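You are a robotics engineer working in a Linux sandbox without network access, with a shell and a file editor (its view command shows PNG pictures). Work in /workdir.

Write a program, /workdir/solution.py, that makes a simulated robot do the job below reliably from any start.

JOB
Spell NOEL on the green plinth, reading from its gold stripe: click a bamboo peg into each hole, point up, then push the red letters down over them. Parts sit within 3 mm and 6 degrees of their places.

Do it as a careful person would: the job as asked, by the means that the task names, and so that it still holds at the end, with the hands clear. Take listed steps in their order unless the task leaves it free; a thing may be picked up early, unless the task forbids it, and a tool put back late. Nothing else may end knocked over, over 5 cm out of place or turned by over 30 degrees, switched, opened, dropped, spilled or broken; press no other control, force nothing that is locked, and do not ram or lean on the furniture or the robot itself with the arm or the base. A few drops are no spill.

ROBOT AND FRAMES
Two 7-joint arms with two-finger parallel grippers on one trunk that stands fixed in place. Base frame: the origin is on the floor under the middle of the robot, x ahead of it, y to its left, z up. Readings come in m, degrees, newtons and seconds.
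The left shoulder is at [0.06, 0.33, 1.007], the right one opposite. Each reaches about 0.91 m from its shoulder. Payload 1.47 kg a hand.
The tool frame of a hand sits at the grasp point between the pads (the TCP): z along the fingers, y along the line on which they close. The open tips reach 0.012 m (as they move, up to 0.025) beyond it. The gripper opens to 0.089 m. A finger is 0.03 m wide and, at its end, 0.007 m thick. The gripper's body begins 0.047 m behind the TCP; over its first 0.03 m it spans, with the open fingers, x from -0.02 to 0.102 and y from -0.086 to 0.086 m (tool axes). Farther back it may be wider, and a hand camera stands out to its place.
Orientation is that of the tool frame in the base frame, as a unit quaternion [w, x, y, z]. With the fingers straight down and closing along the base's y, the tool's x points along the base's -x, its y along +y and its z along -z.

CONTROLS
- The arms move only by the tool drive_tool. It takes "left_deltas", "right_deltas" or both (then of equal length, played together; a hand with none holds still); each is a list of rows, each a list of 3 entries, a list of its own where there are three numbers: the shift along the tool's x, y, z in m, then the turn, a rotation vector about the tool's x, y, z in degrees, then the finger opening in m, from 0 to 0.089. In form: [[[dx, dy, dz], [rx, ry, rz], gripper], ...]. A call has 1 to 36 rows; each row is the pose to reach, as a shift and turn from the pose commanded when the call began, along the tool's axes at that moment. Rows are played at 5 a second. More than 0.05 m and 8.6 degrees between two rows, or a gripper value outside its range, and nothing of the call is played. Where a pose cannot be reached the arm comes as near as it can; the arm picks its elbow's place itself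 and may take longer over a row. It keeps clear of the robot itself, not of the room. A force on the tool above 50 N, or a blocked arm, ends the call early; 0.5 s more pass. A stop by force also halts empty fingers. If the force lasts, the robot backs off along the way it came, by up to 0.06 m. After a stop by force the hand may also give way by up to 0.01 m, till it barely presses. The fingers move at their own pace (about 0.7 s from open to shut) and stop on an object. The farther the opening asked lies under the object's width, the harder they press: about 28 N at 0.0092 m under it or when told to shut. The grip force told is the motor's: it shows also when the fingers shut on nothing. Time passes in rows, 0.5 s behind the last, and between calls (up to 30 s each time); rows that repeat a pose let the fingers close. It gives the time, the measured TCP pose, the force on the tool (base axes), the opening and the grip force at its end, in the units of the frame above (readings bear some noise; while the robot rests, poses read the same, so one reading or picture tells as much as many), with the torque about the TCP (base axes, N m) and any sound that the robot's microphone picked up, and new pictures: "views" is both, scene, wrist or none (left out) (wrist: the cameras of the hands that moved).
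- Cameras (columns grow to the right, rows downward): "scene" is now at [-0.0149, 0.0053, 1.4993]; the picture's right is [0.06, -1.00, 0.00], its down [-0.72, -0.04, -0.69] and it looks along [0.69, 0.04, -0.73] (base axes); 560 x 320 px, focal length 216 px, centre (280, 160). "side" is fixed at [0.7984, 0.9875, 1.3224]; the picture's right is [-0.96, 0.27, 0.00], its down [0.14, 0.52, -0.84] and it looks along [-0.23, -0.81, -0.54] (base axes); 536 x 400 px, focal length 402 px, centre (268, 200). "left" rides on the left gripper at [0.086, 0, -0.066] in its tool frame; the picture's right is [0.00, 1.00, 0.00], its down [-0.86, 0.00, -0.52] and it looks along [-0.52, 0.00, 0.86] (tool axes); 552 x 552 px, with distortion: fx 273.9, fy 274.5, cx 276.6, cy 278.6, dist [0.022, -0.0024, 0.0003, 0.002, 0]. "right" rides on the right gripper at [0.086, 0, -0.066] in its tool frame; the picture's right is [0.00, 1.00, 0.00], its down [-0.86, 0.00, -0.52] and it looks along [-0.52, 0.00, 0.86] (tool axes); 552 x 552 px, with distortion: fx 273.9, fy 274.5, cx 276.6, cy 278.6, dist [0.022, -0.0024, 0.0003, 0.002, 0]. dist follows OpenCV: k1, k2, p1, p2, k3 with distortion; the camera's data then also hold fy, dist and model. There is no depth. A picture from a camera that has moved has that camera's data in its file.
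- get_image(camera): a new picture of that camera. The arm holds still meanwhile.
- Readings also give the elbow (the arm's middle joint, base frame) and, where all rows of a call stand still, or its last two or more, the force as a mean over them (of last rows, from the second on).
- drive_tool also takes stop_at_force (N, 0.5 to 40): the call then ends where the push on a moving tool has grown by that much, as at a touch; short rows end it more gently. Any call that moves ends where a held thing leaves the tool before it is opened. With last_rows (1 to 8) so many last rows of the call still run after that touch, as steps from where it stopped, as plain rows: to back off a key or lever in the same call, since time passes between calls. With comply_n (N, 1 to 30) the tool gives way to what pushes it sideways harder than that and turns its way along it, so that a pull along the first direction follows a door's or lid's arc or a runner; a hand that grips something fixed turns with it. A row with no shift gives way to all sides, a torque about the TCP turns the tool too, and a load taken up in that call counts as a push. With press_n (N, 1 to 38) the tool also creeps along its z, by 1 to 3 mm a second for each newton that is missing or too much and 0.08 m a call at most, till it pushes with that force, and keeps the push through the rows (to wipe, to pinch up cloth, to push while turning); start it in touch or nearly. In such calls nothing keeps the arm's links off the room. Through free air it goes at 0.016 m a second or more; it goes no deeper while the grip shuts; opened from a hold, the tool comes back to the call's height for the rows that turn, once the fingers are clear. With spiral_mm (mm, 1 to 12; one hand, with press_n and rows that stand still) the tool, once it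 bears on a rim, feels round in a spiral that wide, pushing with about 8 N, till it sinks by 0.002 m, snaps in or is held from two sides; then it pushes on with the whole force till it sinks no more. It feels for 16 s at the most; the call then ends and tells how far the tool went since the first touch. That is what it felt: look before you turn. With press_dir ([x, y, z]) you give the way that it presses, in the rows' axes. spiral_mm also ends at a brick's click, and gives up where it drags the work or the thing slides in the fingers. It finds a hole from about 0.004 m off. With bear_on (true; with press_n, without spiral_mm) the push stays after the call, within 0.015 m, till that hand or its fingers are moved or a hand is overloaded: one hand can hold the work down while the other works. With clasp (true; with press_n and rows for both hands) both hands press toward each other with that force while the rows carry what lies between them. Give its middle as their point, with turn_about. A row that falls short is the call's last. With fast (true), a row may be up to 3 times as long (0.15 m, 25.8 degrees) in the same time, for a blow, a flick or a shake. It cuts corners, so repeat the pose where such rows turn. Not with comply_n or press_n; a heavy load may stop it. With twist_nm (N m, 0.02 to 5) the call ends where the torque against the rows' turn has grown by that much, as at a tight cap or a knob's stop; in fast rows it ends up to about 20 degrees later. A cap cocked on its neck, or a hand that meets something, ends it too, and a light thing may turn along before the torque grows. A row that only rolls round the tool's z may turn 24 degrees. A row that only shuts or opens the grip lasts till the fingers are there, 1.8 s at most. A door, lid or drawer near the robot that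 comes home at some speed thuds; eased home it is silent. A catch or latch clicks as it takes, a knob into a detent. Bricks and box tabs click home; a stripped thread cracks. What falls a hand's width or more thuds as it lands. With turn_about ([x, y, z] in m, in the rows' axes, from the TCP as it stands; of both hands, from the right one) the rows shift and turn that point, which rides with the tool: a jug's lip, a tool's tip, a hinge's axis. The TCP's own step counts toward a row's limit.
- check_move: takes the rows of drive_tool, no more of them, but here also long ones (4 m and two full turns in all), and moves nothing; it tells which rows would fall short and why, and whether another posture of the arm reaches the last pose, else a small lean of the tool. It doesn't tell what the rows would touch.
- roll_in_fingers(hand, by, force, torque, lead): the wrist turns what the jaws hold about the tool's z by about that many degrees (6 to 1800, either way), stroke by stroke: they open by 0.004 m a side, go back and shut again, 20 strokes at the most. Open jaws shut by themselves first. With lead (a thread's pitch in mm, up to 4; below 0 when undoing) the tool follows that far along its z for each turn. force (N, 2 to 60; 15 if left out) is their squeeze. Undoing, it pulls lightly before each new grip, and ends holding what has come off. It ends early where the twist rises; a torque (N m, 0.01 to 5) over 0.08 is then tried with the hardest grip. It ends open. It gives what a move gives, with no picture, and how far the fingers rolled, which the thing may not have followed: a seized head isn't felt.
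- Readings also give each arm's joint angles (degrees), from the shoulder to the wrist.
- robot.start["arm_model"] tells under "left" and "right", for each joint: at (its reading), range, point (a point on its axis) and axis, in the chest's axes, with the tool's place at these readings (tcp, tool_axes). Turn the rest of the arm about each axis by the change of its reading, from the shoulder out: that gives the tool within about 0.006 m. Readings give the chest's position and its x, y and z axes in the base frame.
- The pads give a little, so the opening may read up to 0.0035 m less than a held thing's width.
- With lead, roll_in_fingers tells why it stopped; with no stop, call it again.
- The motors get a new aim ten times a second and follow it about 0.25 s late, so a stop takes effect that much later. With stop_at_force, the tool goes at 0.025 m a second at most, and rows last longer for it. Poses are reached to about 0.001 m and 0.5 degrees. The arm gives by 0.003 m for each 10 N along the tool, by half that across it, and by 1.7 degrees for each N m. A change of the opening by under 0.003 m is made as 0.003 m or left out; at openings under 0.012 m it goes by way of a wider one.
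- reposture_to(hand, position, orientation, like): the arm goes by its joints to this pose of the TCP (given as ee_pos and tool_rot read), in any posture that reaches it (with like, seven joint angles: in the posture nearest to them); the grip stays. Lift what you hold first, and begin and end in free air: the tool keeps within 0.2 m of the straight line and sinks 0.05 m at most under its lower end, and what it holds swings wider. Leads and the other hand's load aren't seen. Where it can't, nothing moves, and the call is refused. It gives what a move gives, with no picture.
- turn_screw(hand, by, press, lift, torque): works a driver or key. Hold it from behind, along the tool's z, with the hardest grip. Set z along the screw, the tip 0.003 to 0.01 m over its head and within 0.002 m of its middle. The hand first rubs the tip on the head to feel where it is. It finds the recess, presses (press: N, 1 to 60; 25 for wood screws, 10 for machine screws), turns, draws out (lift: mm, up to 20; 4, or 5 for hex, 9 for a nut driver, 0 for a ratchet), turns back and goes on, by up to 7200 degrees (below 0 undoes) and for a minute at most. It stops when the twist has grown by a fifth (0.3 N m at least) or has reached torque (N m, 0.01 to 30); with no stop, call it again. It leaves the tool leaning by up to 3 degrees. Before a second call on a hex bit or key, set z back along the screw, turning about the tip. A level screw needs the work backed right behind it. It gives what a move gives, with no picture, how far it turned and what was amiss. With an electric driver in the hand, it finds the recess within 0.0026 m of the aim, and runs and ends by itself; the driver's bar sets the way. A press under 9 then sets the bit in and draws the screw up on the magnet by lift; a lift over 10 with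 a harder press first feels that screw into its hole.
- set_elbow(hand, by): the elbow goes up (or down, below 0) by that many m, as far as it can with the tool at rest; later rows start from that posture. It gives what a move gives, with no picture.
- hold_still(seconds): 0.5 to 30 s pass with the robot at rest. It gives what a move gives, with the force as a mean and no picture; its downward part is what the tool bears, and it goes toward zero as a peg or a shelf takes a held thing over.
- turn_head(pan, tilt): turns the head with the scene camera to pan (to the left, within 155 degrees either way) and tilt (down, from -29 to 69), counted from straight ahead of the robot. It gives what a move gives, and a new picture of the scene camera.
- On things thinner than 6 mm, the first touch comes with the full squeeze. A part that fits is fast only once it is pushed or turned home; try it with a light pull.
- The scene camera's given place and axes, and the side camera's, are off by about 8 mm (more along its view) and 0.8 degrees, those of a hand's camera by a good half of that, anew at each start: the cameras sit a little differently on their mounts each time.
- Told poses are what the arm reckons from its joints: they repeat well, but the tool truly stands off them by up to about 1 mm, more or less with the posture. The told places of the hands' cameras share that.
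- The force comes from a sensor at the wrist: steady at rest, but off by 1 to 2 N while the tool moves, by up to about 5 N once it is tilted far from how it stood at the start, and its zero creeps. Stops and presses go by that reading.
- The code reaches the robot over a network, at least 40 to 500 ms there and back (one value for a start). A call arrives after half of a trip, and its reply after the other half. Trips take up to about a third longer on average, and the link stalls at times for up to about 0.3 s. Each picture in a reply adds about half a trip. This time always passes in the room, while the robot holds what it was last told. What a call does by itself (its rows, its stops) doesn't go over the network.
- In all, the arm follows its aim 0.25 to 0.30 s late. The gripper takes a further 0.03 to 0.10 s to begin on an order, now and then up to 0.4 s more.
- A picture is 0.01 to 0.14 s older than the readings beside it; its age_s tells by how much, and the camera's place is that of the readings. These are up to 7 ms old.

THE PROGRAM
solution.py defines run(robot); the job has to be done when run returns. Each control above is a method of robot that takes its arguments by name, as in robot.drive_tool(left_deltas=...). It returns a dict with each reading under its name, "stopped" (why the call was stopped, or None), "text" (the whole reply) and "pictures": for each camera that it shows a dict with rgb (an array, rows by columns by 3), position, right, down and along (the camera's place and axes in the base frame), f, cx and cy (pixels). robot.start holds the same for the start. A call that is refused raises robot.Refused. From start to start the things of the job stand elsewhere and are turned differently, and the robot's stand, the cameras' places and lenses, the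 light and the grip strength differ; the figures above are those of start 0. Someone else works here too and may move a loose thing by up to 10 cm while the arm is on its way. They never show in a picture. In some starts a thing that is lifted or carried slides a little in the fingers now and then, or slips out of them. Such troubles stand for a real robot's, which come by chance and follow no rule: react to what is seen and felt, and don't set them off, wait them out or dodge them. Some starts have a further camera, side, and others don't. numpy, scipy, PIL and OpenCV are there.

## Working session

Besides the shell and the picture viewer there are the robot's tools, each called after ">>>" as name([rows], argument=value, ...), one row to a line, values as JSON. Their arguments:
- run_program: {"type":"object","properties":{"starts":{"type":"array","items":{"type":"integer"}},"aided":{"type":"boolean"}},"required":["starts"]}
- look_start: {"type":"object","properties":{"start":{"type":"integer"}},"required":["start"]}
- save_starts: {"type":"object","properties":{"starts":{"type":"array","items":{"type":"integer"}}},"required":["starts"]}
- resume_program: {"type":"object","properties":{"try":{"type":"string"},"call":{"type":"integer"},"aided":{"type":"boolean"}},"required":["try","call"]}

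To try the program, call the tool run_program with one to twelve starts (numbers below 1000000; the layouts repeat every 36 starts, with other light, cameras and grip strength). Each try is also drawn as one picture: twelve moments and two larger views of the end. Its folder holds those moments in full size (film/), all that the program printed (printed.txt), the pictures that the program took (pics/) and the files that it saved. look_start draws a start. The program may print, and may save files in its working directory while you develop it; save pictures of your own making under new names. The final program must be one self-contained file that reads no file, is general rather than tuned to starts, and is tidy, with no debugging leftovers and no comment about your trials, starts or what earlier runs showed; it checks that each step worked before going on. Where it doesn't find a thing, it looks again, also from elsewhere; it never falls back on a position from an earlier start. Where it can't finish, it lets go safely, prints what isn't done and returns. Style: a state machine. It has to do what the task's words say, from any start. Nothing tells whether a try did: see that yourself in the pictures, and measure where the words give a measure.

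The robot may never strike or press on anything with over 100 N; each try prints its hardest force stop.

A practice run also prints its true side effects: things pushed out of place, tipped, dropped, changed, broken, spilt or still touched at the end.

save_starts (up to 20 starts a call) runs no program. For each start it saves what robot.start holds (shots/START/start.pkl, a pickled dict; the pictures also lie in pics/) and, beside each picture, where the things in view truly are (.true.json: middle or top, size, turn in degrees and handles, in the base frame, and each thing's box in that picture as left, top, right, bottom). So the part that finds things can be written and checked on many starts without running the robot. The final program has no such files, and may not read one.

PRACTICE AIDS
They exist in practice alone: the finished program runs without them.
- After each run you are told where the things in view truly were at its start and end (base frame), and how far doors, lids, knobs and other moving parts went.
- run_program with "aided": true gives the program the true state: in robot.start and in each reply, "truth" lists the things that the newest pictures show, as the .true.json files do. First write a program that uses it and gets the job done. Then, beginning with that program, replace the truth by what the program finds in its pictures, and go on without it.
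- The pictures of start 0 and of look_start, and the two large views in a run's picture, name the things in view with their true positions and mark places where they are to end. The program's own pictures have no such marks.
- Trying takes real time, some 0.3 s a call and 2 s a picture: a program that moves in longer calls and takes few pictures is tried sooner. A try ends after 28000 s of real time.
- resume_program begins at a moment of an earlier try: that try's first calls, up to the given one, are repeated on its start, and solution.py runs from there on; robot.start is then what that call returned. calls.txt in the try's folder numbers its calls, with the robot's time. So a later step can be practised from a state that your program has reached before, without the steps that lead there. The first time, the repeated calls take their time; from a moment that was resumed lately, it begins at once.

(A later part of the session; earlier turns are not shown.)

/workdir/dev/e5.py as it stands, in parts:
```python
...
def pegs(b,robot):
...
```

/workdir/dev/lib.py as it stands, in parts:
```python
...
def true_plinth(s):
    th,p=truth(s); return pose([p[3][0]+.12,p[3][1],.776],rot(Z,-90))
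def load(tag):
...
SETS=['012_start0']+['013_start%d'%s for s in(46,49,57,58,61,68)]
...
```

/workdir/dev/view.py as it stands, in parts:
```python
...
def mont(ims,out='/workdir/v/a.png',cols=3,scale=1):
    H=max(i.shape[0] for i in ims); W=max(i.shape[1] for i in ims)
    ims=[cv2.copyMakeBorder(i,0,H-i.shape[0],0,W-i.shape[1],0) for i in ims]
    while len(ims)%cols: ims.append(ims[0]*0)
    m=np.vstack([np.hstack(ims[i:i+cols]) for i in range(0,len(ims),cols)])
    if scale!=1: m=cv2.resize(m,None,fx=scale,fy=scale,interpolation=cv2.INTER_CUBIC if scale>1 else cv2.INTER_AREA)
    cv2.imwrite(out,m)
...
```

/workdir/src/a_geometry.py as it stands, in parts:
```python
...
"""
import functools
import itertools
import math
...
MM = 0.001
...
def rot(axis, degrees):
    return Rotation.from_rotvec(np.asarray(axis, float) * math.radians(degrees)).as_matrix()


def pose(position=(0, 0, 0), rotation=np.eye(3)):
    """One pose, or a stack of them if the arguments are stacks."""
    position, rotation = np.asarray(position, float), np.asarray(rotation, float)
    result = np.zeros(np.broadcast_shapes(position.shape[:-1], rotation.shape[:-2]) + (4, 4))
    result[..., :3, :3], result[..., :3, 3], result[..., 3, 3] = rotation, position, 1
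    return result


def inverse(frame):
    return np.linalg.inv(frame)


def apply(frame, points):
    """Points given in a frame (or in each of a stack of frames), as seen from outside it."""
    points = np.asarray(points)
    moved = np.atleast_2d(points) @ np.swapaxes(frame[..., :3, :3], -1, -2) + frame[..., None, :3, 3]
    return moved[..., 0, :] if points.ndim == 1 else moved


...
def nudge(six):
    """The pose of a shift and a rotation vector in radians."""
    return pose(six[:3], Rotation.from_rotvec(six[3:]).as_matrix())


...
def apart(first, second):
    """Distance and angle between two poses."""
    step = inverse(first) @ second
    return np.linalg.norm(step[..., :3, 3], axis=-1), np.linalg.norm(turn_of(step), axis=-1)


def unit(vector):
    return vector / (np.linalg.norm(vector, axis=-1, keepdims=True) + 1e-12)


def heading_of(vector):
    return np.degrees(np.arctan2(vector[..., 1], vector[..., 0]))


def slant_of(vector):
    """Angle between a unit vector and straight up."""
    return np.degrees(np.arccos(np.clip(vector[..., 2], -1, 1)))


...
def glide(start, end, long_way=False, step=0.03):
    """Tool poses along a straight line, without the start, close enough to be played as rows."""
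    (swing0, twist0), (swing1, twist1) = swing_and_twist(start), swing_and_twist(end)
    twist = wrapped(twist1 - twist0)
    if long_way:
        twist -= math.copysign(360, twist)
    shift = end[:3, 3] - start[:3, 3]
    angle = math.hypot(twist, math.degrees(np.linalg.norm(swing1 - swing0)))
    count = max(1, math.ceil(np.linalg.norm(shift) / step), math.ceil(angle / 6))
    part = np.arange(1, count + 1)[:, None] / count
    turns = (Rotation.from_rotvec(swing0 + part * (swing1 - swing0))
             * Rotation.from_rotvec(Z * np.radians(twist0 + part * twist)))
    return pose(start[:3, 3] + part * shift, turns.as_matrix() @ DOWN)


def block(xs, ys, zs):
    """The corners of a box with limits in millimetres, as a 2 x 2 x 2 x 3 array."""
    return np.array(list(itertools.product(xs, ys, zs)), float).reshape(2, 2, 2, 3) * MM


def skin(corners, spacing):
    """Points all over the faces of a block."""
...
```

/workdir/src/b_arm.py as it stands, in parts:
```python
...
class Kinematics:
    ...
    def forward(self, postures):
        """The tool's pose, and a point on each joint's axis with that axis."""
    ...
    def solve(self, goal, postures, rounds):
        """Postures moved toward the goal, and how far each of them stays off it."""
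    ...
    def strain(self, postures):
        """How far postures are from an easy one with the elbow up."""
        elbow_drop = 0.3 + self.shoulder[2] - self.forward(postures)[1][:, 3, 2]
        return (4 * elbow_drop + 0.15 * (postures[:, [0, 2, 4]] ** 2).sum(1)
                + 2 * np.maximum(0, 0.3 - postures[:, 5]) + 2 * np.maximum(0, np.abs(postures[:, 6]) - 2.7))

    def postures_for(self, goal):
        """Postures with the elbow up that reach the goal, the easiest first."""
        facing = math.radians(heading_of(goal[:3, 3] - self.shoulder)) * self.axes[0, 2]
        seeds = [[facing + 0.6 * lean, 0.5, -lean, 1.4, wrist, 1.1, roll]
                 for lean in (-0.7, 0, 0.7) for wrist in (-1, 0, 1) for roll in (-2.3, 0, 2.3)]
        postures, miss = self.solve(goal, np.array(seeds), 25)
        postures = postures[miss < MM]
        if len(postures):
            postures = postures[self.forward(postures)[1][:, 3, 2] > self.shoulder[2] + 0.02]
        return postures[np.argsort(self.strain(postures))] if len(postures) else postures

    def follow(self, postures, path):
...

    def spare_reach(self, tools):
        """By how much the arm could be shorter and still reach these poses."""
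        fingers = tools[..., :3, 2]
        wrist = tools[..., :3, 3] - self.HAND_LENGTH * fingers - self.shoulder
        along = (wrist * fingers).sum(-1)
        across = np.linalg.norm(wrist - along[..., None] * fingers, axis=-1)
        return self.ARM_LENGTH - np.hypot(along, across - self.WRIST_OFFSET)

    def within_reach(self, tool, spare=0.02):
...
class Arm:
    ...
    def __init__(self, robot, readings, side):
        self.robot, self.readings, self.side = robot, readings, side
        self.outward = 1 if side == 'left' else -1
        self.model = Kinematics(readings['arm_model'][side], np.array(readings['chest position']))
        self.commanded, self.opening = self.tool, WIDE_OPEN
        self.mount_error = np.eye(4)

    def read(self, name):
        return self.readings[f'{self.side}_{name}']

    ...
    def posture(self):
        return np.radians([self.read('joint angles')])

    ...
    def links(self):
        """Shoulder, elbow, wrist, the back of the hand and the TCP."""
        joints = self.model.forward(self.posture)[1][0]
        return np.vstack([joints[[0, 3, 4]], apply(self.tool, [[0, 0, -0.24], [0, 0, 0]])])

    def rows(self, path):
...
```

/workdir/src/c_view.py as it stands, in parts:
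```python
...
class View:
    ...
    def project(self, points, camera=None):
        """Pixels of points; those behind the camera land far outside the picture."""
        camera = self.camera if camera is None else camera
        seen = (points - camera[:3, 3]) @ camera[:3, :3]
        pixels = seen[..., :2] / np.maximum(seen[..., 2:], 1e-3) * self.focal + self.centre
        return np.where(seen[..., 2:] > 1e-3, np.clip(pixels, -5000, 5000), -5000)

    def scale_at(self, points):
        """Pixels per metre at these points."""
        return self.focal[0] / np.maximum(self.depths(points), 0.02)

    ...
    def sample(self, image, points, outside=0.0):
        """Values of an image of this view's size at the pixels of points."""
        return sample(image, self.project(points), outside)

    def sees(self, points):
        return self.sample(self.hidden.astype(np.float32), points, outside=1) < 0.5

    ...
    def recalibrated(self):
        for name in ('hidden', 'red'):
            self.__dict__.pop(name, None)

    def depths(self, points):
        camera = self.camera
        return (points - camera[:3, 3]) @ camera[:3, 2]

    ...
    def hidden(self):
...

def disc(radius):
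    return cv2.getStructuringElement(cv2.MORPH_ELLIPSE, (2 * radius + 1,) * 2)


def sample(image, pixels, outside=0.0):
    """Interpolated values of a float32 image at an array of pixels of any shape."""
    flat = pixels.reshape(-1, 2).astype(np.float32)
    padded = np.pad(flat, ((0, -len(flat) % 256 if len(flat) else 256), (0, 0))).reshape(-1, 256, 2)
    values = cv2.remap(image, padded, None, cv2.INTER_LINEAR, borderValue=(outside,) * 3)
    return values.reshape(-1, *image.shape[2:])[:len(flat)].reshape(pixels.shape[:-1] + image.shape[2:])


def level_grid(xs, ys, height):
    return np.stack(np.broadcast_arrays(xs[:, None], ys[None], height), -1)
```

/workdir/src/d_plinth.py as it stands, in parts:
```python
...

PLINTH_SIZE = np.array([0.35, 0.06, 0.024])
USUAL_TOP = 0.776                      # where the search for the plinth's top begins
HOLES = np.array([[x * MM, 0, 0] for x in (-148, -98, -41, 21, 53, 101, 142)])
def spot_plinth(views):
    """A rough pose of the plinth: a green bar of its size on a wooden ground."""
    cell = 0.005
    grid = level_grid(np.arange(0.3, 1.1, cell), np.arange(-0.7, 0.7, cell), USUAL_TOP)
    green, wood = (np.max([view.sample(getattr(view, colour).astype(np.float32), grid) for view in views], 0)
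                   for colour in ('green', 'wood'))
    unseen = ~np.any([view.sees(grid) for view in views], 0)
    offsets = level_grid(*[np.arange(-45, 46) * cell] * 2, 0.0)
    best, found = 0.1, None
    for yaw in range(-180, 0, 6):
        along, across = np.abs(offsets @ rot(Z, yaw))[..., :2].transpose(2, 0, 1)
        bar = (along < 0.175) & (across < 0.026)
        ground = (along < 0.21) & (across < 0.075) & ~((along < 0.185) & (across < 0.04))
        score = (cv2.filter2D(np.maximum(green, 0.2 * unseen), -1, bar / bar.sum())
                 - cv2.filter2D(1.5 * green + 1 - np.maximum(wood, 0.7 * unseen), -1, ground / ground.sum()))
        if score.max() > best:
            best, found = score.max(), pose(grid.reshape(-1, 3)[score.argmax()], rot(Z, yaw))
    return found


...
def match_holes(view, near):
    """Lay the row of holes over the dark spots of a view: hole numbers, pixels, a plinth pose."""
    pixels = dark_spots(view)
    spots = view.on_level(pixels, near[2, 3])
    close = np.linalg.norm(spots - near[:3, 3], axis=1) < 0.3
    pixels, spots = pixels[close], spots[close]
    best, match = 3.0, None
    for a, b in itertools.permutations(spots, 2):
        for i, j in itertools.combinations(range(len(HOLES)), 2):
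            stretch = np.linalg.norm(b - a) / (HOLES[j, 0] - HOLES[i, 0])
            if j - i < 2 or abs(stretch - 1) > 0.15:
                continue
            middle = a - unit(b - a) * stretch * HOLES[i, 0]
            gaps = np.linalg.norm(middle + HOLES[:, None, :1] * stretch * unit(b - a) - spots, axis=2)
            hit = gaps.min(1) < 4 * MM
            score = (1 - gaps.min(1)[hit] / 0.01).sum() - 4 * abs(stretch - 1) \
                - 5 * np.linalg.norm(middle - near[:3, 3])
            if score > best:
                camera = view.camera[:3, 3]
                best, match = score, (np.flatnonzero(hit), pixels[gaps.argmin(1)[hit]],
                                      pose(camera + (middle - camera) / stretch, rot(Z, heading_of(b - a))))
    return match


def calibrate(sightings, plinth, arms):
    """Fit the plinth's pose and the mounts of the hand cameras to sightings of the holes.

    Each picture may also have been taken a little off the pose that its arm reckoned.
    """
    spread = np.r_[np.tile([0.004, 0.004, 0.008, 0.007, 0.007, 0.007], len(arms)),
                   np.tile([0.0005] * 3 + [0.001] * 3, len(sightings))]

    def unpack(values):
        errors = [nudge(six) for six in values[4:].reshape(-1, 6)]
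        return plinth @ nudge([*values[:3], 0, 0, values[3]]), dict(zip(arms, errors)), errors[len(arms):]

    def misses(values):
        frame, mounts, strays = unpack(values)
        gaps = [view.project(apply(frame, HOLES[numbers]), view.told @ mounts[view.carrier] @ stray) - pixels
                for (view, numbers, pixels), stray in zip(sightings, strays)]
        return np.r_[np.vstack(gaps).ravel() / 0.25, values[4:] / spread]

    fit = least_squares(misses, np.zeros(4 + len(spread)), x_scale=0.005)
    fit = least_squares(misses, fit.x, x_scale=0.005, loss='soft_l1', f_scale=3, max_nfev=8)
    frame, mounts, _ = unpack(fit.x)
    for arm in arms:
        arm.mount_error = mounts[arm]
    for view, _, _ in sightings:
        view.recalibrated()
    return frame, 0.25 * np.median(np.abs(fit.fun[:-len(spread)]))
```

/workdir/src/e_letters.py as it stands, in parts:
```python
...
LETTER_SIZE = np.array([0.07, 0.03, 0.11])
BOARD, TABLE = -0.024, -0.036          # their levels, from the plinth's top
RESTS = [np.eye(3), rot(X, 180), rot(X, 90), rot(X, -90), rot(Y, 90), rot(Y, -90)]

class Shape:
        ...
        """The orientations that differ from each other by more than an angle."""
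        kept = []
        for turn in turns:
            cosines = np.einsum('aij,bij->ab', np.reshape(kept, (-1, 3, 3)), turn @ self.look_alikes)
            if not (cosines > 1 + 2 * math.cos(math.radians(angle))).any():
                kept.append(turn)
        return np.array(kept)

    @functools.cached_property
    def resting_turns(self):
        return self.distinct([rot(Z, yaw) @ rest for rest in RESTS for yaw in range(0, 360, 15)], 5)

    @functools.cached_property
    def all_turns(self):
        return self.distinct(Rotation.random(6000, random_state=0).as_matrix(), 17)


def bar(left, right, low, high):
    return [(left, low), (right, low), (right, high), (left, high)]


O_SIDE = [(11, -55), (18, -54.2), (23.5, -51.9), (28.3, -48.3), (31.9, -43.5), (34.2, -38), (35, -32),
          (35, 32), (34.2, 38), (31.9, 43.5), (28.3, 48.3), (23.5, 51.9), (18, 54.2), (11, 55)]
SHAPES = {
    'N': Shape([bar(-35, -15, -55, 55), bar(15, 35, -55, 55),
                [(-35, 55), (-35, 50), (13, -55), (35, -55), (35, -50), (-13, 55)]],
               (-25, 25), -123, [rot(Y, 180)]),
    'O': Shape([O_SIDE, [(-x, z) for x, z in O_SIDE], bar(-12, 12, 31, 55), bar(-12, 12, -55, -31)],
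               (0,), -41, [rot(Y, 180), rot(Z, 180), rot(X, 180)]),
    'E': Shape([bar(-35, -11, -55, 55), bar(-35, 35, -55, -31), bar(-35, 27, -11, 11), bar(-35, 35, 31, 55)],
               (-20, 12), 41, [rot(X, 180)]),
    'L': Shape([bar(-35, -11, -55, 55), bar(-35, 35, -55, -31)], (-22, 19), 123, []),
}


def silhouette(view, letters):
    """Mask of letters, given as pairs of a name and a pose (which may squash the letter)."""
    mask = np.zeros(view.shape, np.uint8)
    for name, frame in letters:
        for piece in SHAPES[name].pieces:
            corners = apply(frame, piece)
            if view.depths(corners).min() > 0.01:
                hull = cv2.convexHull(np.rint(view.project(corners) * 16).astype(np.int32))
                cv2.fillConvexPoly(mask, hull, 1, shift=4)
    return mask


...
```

```bash
cd /workdir && python3 - <<'E'
s=open('src/a_geometry.py').read()
s=s.replace("math.ceil(angle / 6))","math.ceil(angle / 7))")
s=s.replace("import functools\n","import enum\nimport functools\n").replace("import functools\nimport itertools","import functools\nimport itertools").replace("import enum\n","import collections\nimport enum\n")
s=s.replace('''def level_grid''','''def level_grid''')
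s=s.replace('''def block(xs''','''def backed(tool, distance):
    """A tool pose drawn back along its fingers."""
    return tool @ pose(-Z * distance)


def block(xs''')
open('src/a_geometry.py','w').write(s)

s=open('src/b_arm.py').read()
s=s.replace('''    def spare_reach(self, tools):
        """By how much the arm could be shorter and still reach these poses."""
        fingers = tools[..., :3, 2]
        wrist = tools[..., :3, 3] - self.HAND_LENGTH * fingers - self.shoulder
        along = (wrist * fingers).sum(-1)
        across = np.linalg.norm(wrist - along[..., None] * fingers, axis=-1)
        return self.ARM_LENGTH - np.hypot(along, across - self.WRIST_OFFSET)
''','''    def links(self, posture):
        """Shoulder, elbow, wrist, the back of the hand and the TCP."""
        tool, joints, _ = self.forward(posture.reshape(1, 7))
        return np.vstack([joints[0, [0, 3, 4]], apply(tool[0], [[0, 0, -self.HAND_LENGTH], [0, 0, 0]])])

    def shoulder_from_wrist(self, tools):
        """Where the shoulder lies from the back of the hand, along the tool's axes."""
        return np.einsum('...i,...ij->...j', self.shoulder - tools[..., :3, 3], tools[..., :3, :3]) \\
            + Z * self.HAND_LENGTH

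    def spare_reach(self, tools):
        """By how much the arm could be shorter and still reach these poses."""
        x, y, z = np.moveaxis(self.shoulder_from_wrist(tools), -1, 0)
        return self.ARM_LENGTH - np.hypot(z, np.hypot(x, y) - self.WRIST_OFFSET)

    def roll(self, tools):
        """About the angle of the last joint; its stops lie where the camera faces the shoulder."""
        return heading_of(-self.shoulder_from_wrist(tools))

    def effort(self, tools):
        """A rough cost of holding these poses; infinite for those out of reach."""
        spare, tilt = self.spare_reach(tools), slant_of(-tools[..., :3, 2])
        bend = slant_of(-unit(self.shoulder_from_wrist(tools)))
        cost = ((tilt / 60) ** 2 + 1.5 * np.clip(1 - spare / 0.04, 0, 1) ** 2
                + np.clip((np.abs(self.roll(tools)) - 150) / 20, 0, 2) + np.clip((50 - bend) / 20, 0, 2))
        return np.where((spare > 0.004) & (tilt < 77), cost, np.inf)
''')
s=s.replace('''        """Shoulder, elbow, wrist, the back of the hand and the TCP."""
        joints = self.model.forward(self.posture)[1][0]
        return np.vstack([joints[[0, 3, 4]], apply(self.tool, [[0, 0, -0.24], [0, 0, 0]])])
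''','''        return self.model.links(self.posture)
''')
s=s.replace("        self.mount_error = np.eye(4)\n","        self.mount_error = np.eye(4)\n        self.board_yellow = 0.32\n")
s=s.replace('''    def postures_for(self, goal):
        """Postures with the elbow up that reach the goal, the easiest first."""''','''    def postures_for(self, goal):
        """Up to six postures with the elbow up that reach the goal, the easiest first."""''')
s=s.replace('''        postures = postures[miss < MM]
        if len(postures):
            postures = postures[self.forward(postures)[1][:, 3, 2] > self.shoulder[2] + 0.02]
        return postures[np.argsort(self.strain(postures))] if len(postures) else postures
''','''        strain, kept = self.strain(postures), []
        for index in np.argsort(strain):
            if miss[index] < MM and strain[index] < 3 and len(kept) < 6 \\
                    and all(np.abs(postures[index] - other).max() > 0.3 for other in kept):
                kept.append(postures[index])
        return np.reshape(kept, (-1, 7))
''')
s=s.replace("return (4 * elbow_drop + 0.15","return (4 * elbow_drop + 20 * np.maximum(0, elbow_drop - 0.22) + 0.15")
open('src/b_arm.py','w').write(s)

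s=open('src/c_view.py').read()
a=s.index("    @functools.cached_property\n    def green"); b=s.index("def disc(")
s=s[:a]+'''    @functools.cached_property
    def green(self):
        red, green, blue = np.moveaxis(self.rgb, 2, 0)
        return (green > 1.25 * red + 2) & (green > 1.05 * blue)

    @functools.cached_property
    def wood(self):
        red, green, blue = np.moveaxis(self.rgb, 2, 0)
        return (red > 1.03 * green) & (red < 1.8 * green) & (green > 1.14 * blue) & (red > 25)

    @functools.cached_property
    def yellow(self):
        """Yellowness, the same in light and shadow: white < table < board < bamboo < gold."""
        return np.log((self.rgb[..., :2].min(2).clip(0) + 4) / (self.rgb[..., 2].clip(0) + 4))

    @functools.cached_property
    def red(self):
        """From 1 on the letters' red to -1 on other colours, and 0 where the picture can't tell."""
        red, others = self.rgb[..., 0], self.rgb[..., 1:].max(2)
        redness = np.clip((red - 1.9 * others - 4) / (0.3 * red + 4), -1, 1)
        doubt = np.where(self.hidden, 0, np.where(grown(self.green, 1), 0.3, 1))
        return np.where(redness < 0, redness * doubt, redness).astype(np.float32)

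    @functools.cached_property
    def bamboo(self):
        """The same for the colour of the pegs."""
        over_board = self.yellow - self.carrier.board_yellow
        gold = grown(cv2.blur(over_board, (3, 3)) > 0.42, 2)
        likeness = np.clip((over_board - 0.115) / 0.05, -1, 1)
        unsure = gold | (likeness < 0) & (self.hidden | grown(self.red > 0, 1))
        return np.where(unsure, 0, likeness).astype(np.float32)


def grown(mask, radius):
    return cv2.dilate(mask.astype(np.uint8), disc(radius)) > 0


'''+s[b:]
s=s.replace("for name in ('hidden', 'red'):","for name in ('hidden', 'red', 'bamboo'):")
s=s.replace("return sample(image, self.project(points), outside)","return sample(np.asarray(image, np.float32), self.project(points), outside)")
s=s.replace("self.sample(self.hidden.astype(np.float32), points, outside=1)","self.sample(self.hidden, points, outside=1)")
open('src/c_view.py','w').write(s)

s=open('src/d_plinth.py').read()
s=s.replace("getattr(view, colour).astype(np.float32)","getattr(view, colour)")
s=s.replace('''            if score > best:
                camera = view.camera[:3, 3]
                best, match = score, (np.flatnonzero(hit), pixels[gaps.argmin(1)[hit]],
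                                      pose(camera + (middle - camera) / stretch, rot(Z, heading_of(b - a))))
    return match
''','''            if score > best:
                camera = view.camera[:3, 3]
                plinth = pose(camera + (middle - camera) / stretch, rot(Z, heading_of(b - a)))
                front, back = (view.sample(view.yellow, apply(plinth, HOLES + side * Y)) for side in (-0.025, 0.025))
                if (front - back).mean() > 0.1:
                    best, match = score, (np.flatnonzero(hit), pixels[gaps.argmin(1)[hit]], plinth)
    return match
''')
s=s.replace('''    """Lay the row of holes over the dark spots of a view: hole numbers, pixels, a plinth pose."""''','''    """Lay the row of holes over a view's dark spots, with the gold stripe in front of it.

    Gives the numbers of the holes seen, their pixels and the plinth's pose, or None.
    """''')
s=s.replace('''    for arm in arms:
        arm.mount_error = mounts[arm]
''','''    board = apply(frame, level_grid(np.arange(-0.3, 0.3, 0.01), np.array([-0.16, -0.08, -0.06]), BOARD))
    for arm in arms:
        arm.mount_error = mounts[arm]
        arm.board_yellow = np.median(np.concatenate(
            [view.sample(view.yellow, board)[view.sample(view.wood, board) > 0.9]
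             for view, _, _ in sightings if view.carrier is arm]))
''')
s=s.replace("PLINTH_SIZE = np.array([0.35, 0.06, 0.024])\n","BOARD, TABLE = -0.024, -0.036          # their levels, from the plinth's top\n")
open('src/d_plinth.py','w').write(s)
E
git init -q 2>/dev/null; rm src/e_letters.py
cat > src/e_solids.py <<'E'
# ---------------------------------------------------------------------------- fitting solids to pictures

def silhouette(view, things):
    """Mask of things, each a pair of a solid (with convex pieces) and a pose, which may squash it."""
    mask = np.zeros(view.shape, np.uint8)
    for solid, frame in things:
        for piece in solid.pieces:
            corners = apply(frame, piece)
            if view.depths(corners).min() > 0.01:
                hull = cv2.convexHull(np.rint(view.project(corners) * 16).astype(np.int32))
                cv2.fillConvexPoly(mask, hull, 1, shift=4)
    return mask


def outline(view, solid, frame):
    """Points along the outlines of a solid's pieces, and the outward normals in the picture."""
    points, normals = [np.zeros((0, 3))], [np.zeros((0, 2))]
    for piece in solid.pieces:
        corners = apply(frame, piece)
        if view.depths(corners).min() > 0.01:
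            pixels = view.project(corners)
            first = cv2.convexHull(pixels.astype(np.float32), returnPoints=False)[:, 0]
            second = np.roll(first, -1)
            edges = corners[second] - corners[first]
            counts = np.ceil(np.linalg.norm(edges, axis=1) / (5 * solid.grain)).astype(int)
            edge = np.repeat(np.arange(len(counts)), counts)
            share = (np.arange(len(edge)) - (np.cumsum(counts) - counts)[edge] + 0.5) / counts[edge]
            points.append(corners[first][edge] + share[:, None] * edges[edge])
            normals.append(unit((pixels[second] - pixels[first])[edge, ::-1] * [1, -1]))
    return np.vstack(points), np.vstack(normals)


def stiffness(lengths, angles, axes=np.eye(3)):
    """For a pose that may give by these lengths along, and these angles about, three axes."""
    basis = np.kron(np.eye(2), axes)
    return basis @ np.diag(np.r_[lengths, np.radians(angles)] ** -2.0) @ basis.T


AT_REST = stiffness((0.02, 0.02, 0.5 * MM), (0.3, 0.3, 20))
ANYHOW = stiffness((0.02, 0.02, 0.02), (20, 20, 20))


class Evidence:
    """What some views show of one colour, apart from what other known things explain."""

    def __init__(self, views, colour, others=()):
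        self.views, self.images = views, []
        for view in views:
            image = getattr(view, colour)
            self.images.append(np.where(grown(silhouette(view, others), 2), np.minimum(image, 0), image))

    def compare(self, solid, frame):
        """Areas over all views: the silhouette on the colour, off it, and the colour right beside it."""
        totals = np.zeros(3)
        for view, image in zip(self.views, self.images):
            mask = silhouette(view, [(solid, frame)])
            left, top, width, height = cv2.boundingRect(mask)
            if width:
                scale = view.scale_at(frame[:3, 3])
                near, far = (min(round(size * solid.grain * scale + 1), 40) for size in (1, 5))
                window = np.s_[max(top - far, 0):top + height + far, max(left - far, 0):left + width + far]
                mask, part = mask[window], image[window]
                inner, beside = cv2.erode(mask, disc(near)), grown(mask, far) & ~grown(mask, near)
                totals += np.array([(part.clip(0) * mask).sum(), -(part.clip(None, 0) * inner).sum(),
                                    (part.clip(0) * beside).sum()]) / max(scale, 700) ** 2
        return totals

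    def gain(self, solid, frame):
        return self.compare(solid, frame) @ [1, -2, -1]

    def misfit(self, solid, frame):
        """The share of the silhouettes that is wrong; None if too little of them is in sight."""
        on, off, beside = self.compare(solid, frame)
        return (off + beside) / (on + off) if on + off > solid.least_area else None

    def fits(self, solid, frame, tolerance):
        misfit = self.misfit(solid, frame)
        return misfit is not None and misfit < tolerance

    def edge_equations(self, solid, frame, reach):
        """How far the silhouettes' edges are from the colour's edges, and how a move changes that."""
        slopes, gaps = [], []
        for view, image in zip(self.views, self.images):
            points, normals = outline(view, solid, frame)
            pixels, scales, rows = view.project(points), view.scale_at(points), np.arange(len(points))
            steps = np.linspace(-1, 1, 25) * np.maximum(reach * scales, 3)[:, None]
            profiles = sample(image, pixels[:, None] + steps[..., None] * normals[:, None])
            last = np.cumsum(profiles - 0.3 * np.linspace(-1, 1, 25), axis=1).argmax(1).clip(0, 23)
            inside, outside = profiles[rows, last], profiles[rows, last + 1]
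            across = steps[rows, last] + np.clip(inside / (inside - outside + 1e-6), -1, 2) * steps[:, 13]
            edge = pixels + across[:, None] * normals
            own = silhouette(view, [(solid, frame)]).astype(np.float32)
            good = ((sample(own, pixels + 2 * normals) < 0.3) & (sample(image, edge - 2 * normals) > 0.5)
                    & (sample(image, edge + 2 * normals) < -0.1))
            ahead = -((pixels - view.centre) * normals).sum(1, keepdims=True) / view.focal[0]
            pushes = np.hstack([normals, ahead]) @ view.camera[:3, :3].T
            weights = good / np.hypot(0.7 / scales, solid.grain / 2) / 3
            slopes.append(np.hstack([pushes, np.cross(points - frame[:3, 3], pushes)]) * weights[:, None])
            gaps.append(across / scales * weights)
        return np.vstack(slopes), np.concatenate(gaps)

    def refine(self, solid, frame, hold, reaches=(9, 7, 5, 3, 2)):
        """Move a pose until its silhouettes fit; a stiffness holds it to where it began."""
        moved = np.zeros(6)
        for reach in reaches:
            slopes, gaps = self.edge_equations(solid, frame, reach * solid.grain)
            step = np.zeros(6)
            for _ in range(3):
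                trust = slopes.T / (1 + ((gaps - slopes @ step) / (0.22 * reach)) ** 2)
                step = np.linalg.solve(trust @ slopes + hold, trust @ gaps - hold @ moved)
            moved += step
            frame = pose(frame[:3, 3] + step[:3], nudge(step)[:3, :3] @ frame[:3, :3])
        return frame

    def best(self, solid, guesses, hold):
        """The best of several refined guesses."""
        fits = [self.refine(solid, guess, hold, (9, 9, 7, 5, 3, 2)) for guess in guesses]
        return max(fits, key=lambda frame: self.gain(solid, frame))

    def carve(self, points, slack):
        """Indices of the points that no view shows off the colour, and how many show them on it."""
        kept, votes = np.arange(len(points)), np.zeros(len(points))
        for view, image in zip(self.views, self.images):
            seen = view.sample(cv2.dilate(image, disc(slack)), points[kept])
            kept, votes = kept[seen > -0.5], (votes + (seen > 0.5))[seen > -0.5]
        return kept, votes


E
cat > src/f_things.py <<'E'
# ---------------------------------------------------------------------------- the letters

LETTER_SIZE = np.array([0.07, 0.03, 0.11])
RESTS = [np.eye(3), rot(X, 180), rot(X, 90), rot(X, -90), rot(Y, 90), rot(Y, -90)]


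class Shape:
    """A letter: convex outlines in millimetres, drawn out to the letter's thickness."""

    grain, least_area = 1.5 * MM, 4e-4

    def __init__(self, name, outlines, holes, place, look_alikes):
        self.name, self.holes = name, holes
        self.seat = pose([place * MM, 0, LETTER_SIZE[2] / 2])
        self.look_alikes = pose(rotation=[np.eye(3), *look_alikes])
        self.pieces = [np.array([[x, y, z] for y in (-15, 15) for x, z in corners]) * MM for corners in outlines]
        grid = np.moveaxis(np.mgrid[-35:36:2.5, -15:16:2.5, -55:56:2.5], 0, 3)
        face = [[any(cv2.pointPolygonTest(np.float32(corners), (x, z), True) > -1.3 for corners in outlines)
                 for x, _, z in column] for column in grid[:, 0]]
        inside = np.pad(np.broadcast_to(np.array(face)[:, None], grid.shape[:3]), 1)
        depth = ndimage.distance_transform_cdt(inside)[1:-1, 1:-1, 1:-1]
        self.surface = grid[depth == 1] * MM
        self.sparse = grid[::2, ::3, ::2][depth[::2, ::3, ::2] == 1] * MM
        self.core = grid[2::4, 2::4, 2::5][depth[2::4, 2::4, 2::5] > 1] * MM

    def alike(self, first, second, distance, angle):
        """Whether two poses give the same silhouettes, within a distance and an angle."""
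        distances, angles = apart(first, second @ self.look_alikes)
        return distances[0] < distance and angles.min() < angle

    def distinct(self, turns, angle):
        """The orientations that differ from each other by more than an angle."""
        kept = np.zeros((0, 3, 3))
        for turn in turns:
            traces = np.einsum('aij,bij->ab', kept, turn @ self.look_alikes[:, :3, :3])
            if not (traces > 1 + 2 * math.cos(math.radians(angle))).any():
                kept = np.concatenate([kept, [turn]])
        return kept

    @functools.cached_property
    def resting_turns(self):
        return self.distinct([rot(Z, yaw) @ rest for rest in RESTS for yaw in range(0, 360, 15)], 5)

    @functools.cached_property
    def all_turns(self):
        return self.distinct(Rotation.random(5000, random_state=0).as_matrix(), 18)


def bar(left, right, low, high):
    return [(left, low), (right, low), (right, high), (left, high)]


O_SIDE = [(11, -55), (18, -54.2), (23.5, -51.9), (28.3, -48.3), (31.9, -43.5), (34.2, -38), (35, -32),
          (35, 32), (34.2, 38), (31.9, 43.5), (28.3, 48.3), (23.5, 51.9), (18, 54.2), (11, 55)]
N_STROKE = [(-35, 55), (-35, 50), (13, -55), (35, -55), (35, -50), (-13, 55)]
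LETTERS = [
    Shape('N', [bar(-35, -15, -55, 55), bar(15, 35, -55, 55), N_STROKE], (0, 1), -123, [rot(Y, 180)]),
    Shape('O', [O_SIDE, [(-x, z) for x, z in O_SIDE], bar(-12, 12, 31, 55), bar(-12, 12, -55, -31)],
          (2,), -41, [rot(Y, 180), rot(Z, 180), rot(X, 180)]),
    Shape('E', [bar(-35, -11, -55, 55), bar(-35, 35, -55, -31), bar(-35, 27, -11, 11), bar(-35, 35, 31, 55)],
          (3, 4), 41, [rot(X, 180)]),
    Shape('L', [bar(-35, -11, -55, 55), bar(-35, 35, -55, -31)], (5, 6), 123, []),
]


class RedSpace:
    """The cells of a box over the table that look red from all sides."""

    CELL, RIM = 0.006, 14

    def __init__(self, evidence, low, high):
        self.corner = np.array(low) - self.CELL * self.RIM
        size = np.ceil((np.array(high) - low) / self.CELL).astype(int)
        cells = np.argwhere(np.ones(size, bool)) + self.RIM
        kept, votes = evidence.carve(self.corner + cells * self.CELL, 2)
        self.scores = np.full(size + 2 * self.RIM, -1.5, np.float32)
        self.scores[tuple(cells[kept].T)] = np.where(votes >= 2, 1, -0.2)
        near = ndimage.maximum_filter(ndimage.binary_erosion(self.scores > 0), 7)
        self.middles = cells[near[tuple(cells.T)]]

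    def guesses(self, shape, turns, levels=None):
        """Poses of a letter that fill the red cells best, a few for each place."""
        found, scores_at = [], self.scores.ravel()
        strides = np.array(self.scores.strides) // self.scores.itemsize
        cells = self.middles[self.middles.sum(1) % 2 == 0 if levels else (self.middles % 2 == 0).all(1)]
        cells = cells[::len(cells) // (60000 if levels else 6000) + 1]
        for turn in turns:
            middles, heights = cells, self.corner[2] + cells[:, 2] * self.CELL
            if levels:
                wanted = np.array(levels) + np.abs(turn[2]) @ LETTER_SIZE / 2
                nearest = wanted[np.abs(heights[:, None] - wanted).argmin(1)]
                level = np.abs(heights - nearest) < self.CELL / 2
                middles, heights = cells[level], nearest[level]
            bases, offsets = middles @ strides, np.rint(shape.core @ turn.T / self.CELL).astype(int) @ strides
            likely = np.flatnonzero(scores_at[bases[:, None] + offsets[::7]].mean(1) > 0.1)
            scores = scores_at[bases[likely, None] + offsets].mean(1)
            while len(likely) and scores.max() > 0.3:
                tied = likely[scores > scores.max() - 0.02]
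                tied = tied[np.abs(middles[tied] - middles[tied[0]]).max(1) <= 6]
                best = tied[np.abs(middles[tied] - middles[tied].mean(0)).sum(1).argmin()]
                place = [*(self.corner + middles[best] * self.CELL)[:2], heights[best]]
                found.append((scores.max(), pose(place, turn)))
                elsewhere = np.abs(middles[likely] - middles[best]).max(1) > 6
                likely, scores = likely[elsewhere], scores[elsewhere]
        kept = []
        for _, frame in sorted(found, key=lambda guess: -guess[0])[:500]:
            rivals = [other for other in kept if np.linalg.norm(other[:3, 3] - frame[:3, 3]) < 0.045]
            if len(rivals) < 6 and len(kept) < 24 and not any(shape.alike(frame, other, 0.02, 35) for other in rivals):
                kept.append(frame)
        return kept


def find_letters(views, shapes, others, low, high, top):
    """Poses of those letters that the views show beyond doubt within a box, and doubtful ones.

    Letters are sought at rest on the table, the board or the plinth first, then in any pose.
    """
    sure, doubtful = {}, {}
    for tumbled in (False, True):
        known = [*others, *sure.items()]
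        evidence = Evidence(views, 'red', known)
        space, fits = RedSpace(evidence, low, high), []
        for shape in shapes:
            if shape not in sure:
                guesses = space.guesses(shape, shape.resting_turns, [top + TABLE, top + BOARD, top])
                fits += [(shape, evidence.refine(shape, frame, AT_REST), 1.0) for frame in guesses]
                if tumbled:
                    fits += [(shape, evidence.refine(shape, frame, ANYHOW, (9, 9, 7, 7, 5, 3, 2)), 0.98)
                             for frame in space.guesses(shape, shape.all_turns) + guesses[:6]]
        chosen, leads = {}, {}
        while fits:
            evidence = Evidence(views, 'red', [*known, *chosen.items()])
            gains = np.array([favour * evidence.gain(shape, frame) for shape, frame, favour in fits])
            if gains.max() < 1e-3:
                break
            shape, frame, _ = fits[gains.argmax()]
            rivals = [gain for gain, (other, rival, _) in zip(gains, fits) if apart(frame, rival)[0] < 0.05
                      and not (other is shape and shape.alike(frame, rival, 0.012, 20))]
            chosen[shape], leads[shape] = frame, 1 - max(rivals, default=0) / gains.max()
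            fits = [fit for fit, gain in zip(fits, gains) if fit[0] is not shape and gain > 1e-3]
        doubtful = {}
        for shape, frame in chosen.items():
            evidence = Evidence(views, 'red', [*known, *(pair for pair in chosen.items() if pair[0] is not shape)])
            clear = evidence.fits(shape, frame, 0.06 if tumbled else 0.025) and leads[shape] > 0.025
            (sure if clear else doubtful)[shape] = frame
        if len(sure) == len(shapes):
            break
    return sure, doubtful


def hole_contrast(view, shape, frame, others):
    """How plainly the lower end of a letter at this pose shows holes; None if it isn't seen well."""
    sight = view.camera[:3, 3] - apply(frame, -Z * LETTER_SIZE[2] / 2)
    if -unit(sight) @ frame[:3, 2] < 0.5 or np.linalg.norm(sight) > 0.33:
        return None
    screen = silhouette(view, [pair for pair in others if view.depths(pair[1][:3, 3]) < view.depths(frame[:3, 3])])
    colour = cv2.GaussianBlur(view.rgb[..., 0] - view.rgb[..., 1], (0, 0), 0.7)
    patch, dips = level_grid(np.arange(-8, 9), np.arange(-10, 11), -52) * MM, []
    for hole in shape.holes:
        points = apply(frame, patch + X * (HOLES[hole, 0] - shape.seat[0, 3]))
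        if view.sees(points).all() and (view.sample(view.red, points) > 0).mean() > 0.6 \
                and not view.sample(screen, points).any():
            shades = view.sample(colour, points)
            dips.append((1 - shades / ndimage.grey_closing(shades, 13).clip(5))[4:-4, 5:-5].max())
    return np.mean(dips) if dips else None


# ---------------------------------------------------------------------------- the pegs

PEG_LENGTH, PEG_RADIUS, HOLE_DEPTH = 0.038, 0.004, 0.018
RACK_HOLES = np.array([[x * MM, -0.12, -0.012] for x in range(-120, 121, 40)])


class Peg:
    """A peg; its frame has its origin at the point, and z away from the foot."""

    grain, least_area = 0.6 * MM, 4e-5

    def __init__(self, frame, showing=PEG_LENGTH, hole=None):
        self.frame, self.showing, self.hole, self.home = frame, showing, hole, False

    @property
    def pieces(self):
        ring = np.array([rot(Z, angle) @ X for angle in range(0, 360, 36)])
        return [np.vstack([ring * radius - Z * depth for radius, depth in
                           ((0.7 * MM, 0), (PEG_RADIUS, 0.0055), (PEG_RADIUS, self.showing))])]

    @property
    def surface(self):
        return skin(block((-3, 3), (-3, 3), (-self.showing / MM, 0)), 0.002)

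    @property
    def standing(self):
        return slant_of(self.frame[:3, 2]) < 25


def find_pegs(views, known, low, high):
    """Pegs in any pose within a box, apart from the known ones; also places that are in doubt."""
    evidence = Evidence(views, 'bamboo', [(peg, peg.frame) for peg in known])
    grid = np.stack(np.meshgrid(*[np.arange(a, b, 0.0025, dtype=np.float32) for a, b in zip(low, high)],
                                indexing='ij'), -1)
    kept, votes = evidence.carve(grid.reshape(-1, 3), 1)
    solid = np.zeros(grid.shape[:3], bool)
    solid.ravel()[kept[votes >= 2]] = True
    labels, _ = ndimage.label(solid)
    found, doubtful = [], []
    for label, window in enumerate(ndimage.find_objects(labels), 1):
        points = grid[window][labels[window] == label].astype(float)
        if not 25 < len(points) < 900:
            continue
        middle = points.mean(0)
        axis = np.linalg.svd(points - middle, full_matrices=False)[2][0]
        axes = [axis, -axis, unit(axis * [1, 1, 0]), -unit(axis * [1, 1, 0]), Z]
        turns = [Rotation.align_vectors([way], [Z])[0].as_matrix() for way in axes]
        peg = Peg(None)
        peg.frame = evidence.best(peg, [pose(middle + turn[:, 2] * PEG_LENGTH / 2, turn) for turn in turns], ANYHOW)
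        if evidence.fits(peg, peg.frame, 0.1) and evidence.compare(peg, peg.frame)[0] > 3.5e-4:
            found.append(peg)
        elif evidence.fits(peg, peg.frame, 0.4):
            doubtful.append((evidence.misfit(peg, peg.frame), middle))
    return found, [middle for _, middle in sorted(doubtful, key=lambda pair: pair[0])]


def point_lead(view, peg):
    """How much better a peg's pose explains the shape of its two ends than the reversed pose."""
    ends = []
    for depth in (1.5 * MM, PEG_LENGTH - 1.5 * MM):
        across = unit(np.cross(peg.frame[:3, 2], peg.frame[:3, 3] - view.camera[:3, 3]))
        line = apply(peg.frame, -Z * depth) + np.linspace(-6, 6, 25)[:, None] * MM * across
        ends.append(view.sample(view.bamboo, line).clip(0).sum() * 0.5 * MM)
    return ends[1] - ends[0]


E
cat > dev/t3.py <<'E'
from lib import *
def overlay(V,L,name='/workdir/v/a.png',cols=6,scale=.55):
    ims=[]
    for v in V:
        im=v.rgb[:,:,::-1].clip(0,255).astype(np.uint8).copy()
        for k,f in L:
            c,_=cv2.findContours(silhouette(v,[(k,f)]),cv2.RETR_LIST,cv2.CHAIN_APPROX_NONE); cv2.drawContours(im,c,-1,(255,255,0),1)
        ims.append(im)
    mont(ims,name,cols,scale)
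if __name__=='__main__':
  for t in SETS:
    d,V=load(t); P=d['plinth']; t0=time.time(); TP=true_plinth(int(t.split('start')[1]))
    S=[(v,*m[:2]) for v in V if v.tag in('cal','side') and (m:=match_holes(v,P))]; P,res=calibrate(S,P,list({v.carrier for v in V})); [v.recalibrated() for v in V]; t0=time.time()
    W=[v for v in V if not v.tag.startswith('lying') and v.tag!='rack']
    c=P[:3,3]
    F,D=find_letters(W,LETTERS,[],c+[-.25,-.6,TABLE],c+[.25,.6,.12],c[2])
    print(t,len(S),round(time.time()-t0,1),'s',[k.name for k in D],[(k.name,round(np.linalg.norm(f[:3,3]-d['truth']['tall letter '+k.name.lower()]['centre'])*1e3,1).item()) for k,f in F.items()])
    R=[v for v in V if v.tag=='rack']; o=[]
    for vs in (R,[v for v in V if v.tag=='cal']):
        ev=Evidence(vs,'bamboo'); o=[]
        for h in RACK_HOLES:
            p=Peg(P@pose(h+Z*.026),.026); f=ev.refine(p,p.frame,stiffness((.005,.005,.005 if len(vs)>1 else 1e-4),(.3,.3,.3)))
            m=ev.misfit(p,f); o.append('%s %s'%(((f[:3,3]-apply(TP,h+Z*.026))*1e3).round(1),m and round(m,2)))
        print('   ',*o[::2])
    t0=time.time(); f,db=find_pegs([v for v in V if v.tag=='cal'],[],c+[-.22,-.3,TABLE],c+[.12,.3,.03]); print('    general',len(f),len(db),round(time.time()-t0,1),[(apply(inverse(P),p.frame[:3,3])*1e3).round().tolist() for p in f][:3],[(apply(inverse(P),m)*1e3).round().tolist() for m in db if abs(apply(inverse(P),m)[1]+.12)>.01])
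E
cd dev; python3 t3.py
```

```text
012_start0 9 8.3 s [] [('N', 1.1), ('O', 0.9), ('L', 0.7), ('E', 1.1)]
    [-1.   0.  -0.9] 0.0 [-0.5  0.6 -0.9] 0.0 [-0.8  0.8 -0.9] 0.0 [-1.3  1.7 -0.9] 0.12
    [ 0.2 -0.1 -3.3] 0.07 [ 0.  -0.3 -1.9] 0.03 [ 0.  -0.4 -1.7] 0.01 [ 0.4 -0.  -1.9] 0.24
    general 0 7 1.4 [] []
013_start46 9 4.5 s [] [('E', 1.2), ('L', 1.0), ('N', 0.9), ('O', 1.5)]
    [-1.5  0.1 -1. ] 0.0 [-0.2  0.6 -1. ] 0.0 [-0.6  0.8 -1. ] 0.0 [-0.8  1.1 -1. ] 0.01
    [ 0.1  0.1 -2.7] 0.08 [ 0.1 -0.1 -1.6] 0.01 [-0.1 -0.3 -1.7] 0.02 [ 0.3 -0.8 -3.8] 0.07
    general 0 7 1.1 [] []
013_start49 8 9.6 s [] [('O', 1.8), ('L', 2.2), ('N', 1.7), ('E', 1.7)]
    [-1.6  1.1  0.8] None [0.3 0.1 0.8] 0.0 [ 0.  -0.   0.8] 0.0 [-0.6  0.7  0.8] 0.0
    [-1.3  1.5 -0.7] 0.17 [-1.1  1.2 -0.5] 0.04 [-0.7  1.1 -0.2] 0.02 [-0.5  0.2 -1.8] 0.13
    general 1 8 1.3 [[-176.0, -28.0, -12.0]] [[150.0, -28.0, -7.0]]
013_start57 9 4.7 s [] [('E', 0.9), ('O', 0.9), ('N', 1.0), ('L', 0.6)]
    [-0.5 -0.3  0.2] 0.0 [-1.1 -0.1  0.2] 0.0 [-1.5  0.5  0.2] 0.0 [-1.1  0.6  0.2] 0.03
    [ 0.2 -0.8 -1.8] 0.07 [ 0.  -0.8 -0.9] 0.0 [-0.1 -0.8 -0.7] 0.03 [ 0.1 -0.9 -2.5] 0.08
    general 0 7 1.0 [] []
013_start58 9 3.7 s [] [('N', 0.9), ('E', 1.3), ('L', 1.2), ('O', 0.9)]
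    [ 0.9 -1.4  0.3] 0.0 [ 0.6 -1.2  0.3] 0.0 [ 0.  -0.9  0.3] 0.0 [-0.5  0.1  0.3] 0.0
    [ 0.6 -0.  -2.4] 0.08 [ 0.2 -0.4 -0.8] 0.01 [-0.  -0.2 -1. ] 0.01 [-0.1 -0.5 -2.2] 0.06
    general 0 7 1.1 [] []
013_start61 9 4.7 s [] [('N', 0.8), ('L', 0.5), ('O', 0.7), ('E', 1.5)]
    [-1.9 -0.3 -0.3] 0.0 [-0.5  0.3 -0.3] 0.0 [-1.3  0.8 -0.3] 0.0 [-1.1  0.9 -0.3] 0.01
    [ 0.4 -0.2 -2. ] 0.06 [ 0.2 -0.4 -1.3] 0.01 [ 0.2 -0.5 -1.4] 0.02 [ 0.4 -0.4 -2.5] 0.05
    general 0 7 1.5 [] []
013_start68 9 6.7 s [] [('N', 1.5), ('E', 1.5), ('L', 1.5), ('O', 1.3)]
    [-1.6 -1.8  0.8] 0.0 [-1.5 -1.7  0.8] 0.0 [-2.2 -1.3  0.8] 0.01 [-2.  -1.   0.8] 0.0
    [-0.9 -0.4 -1.2] 0.05 [-0.9 -0.7 -0.3] 0.0 [-1.  -0.3 -0.2] 0.01 [-0.9 -0.7 -1.3] 0.11
    general 0 11 1.8 [] [[121.0, -29.0, 9.0], [78.0, -31.0, -6.0], [169.0, -29.0, -14.0], [162.0, -21.0, -5.0]]
```

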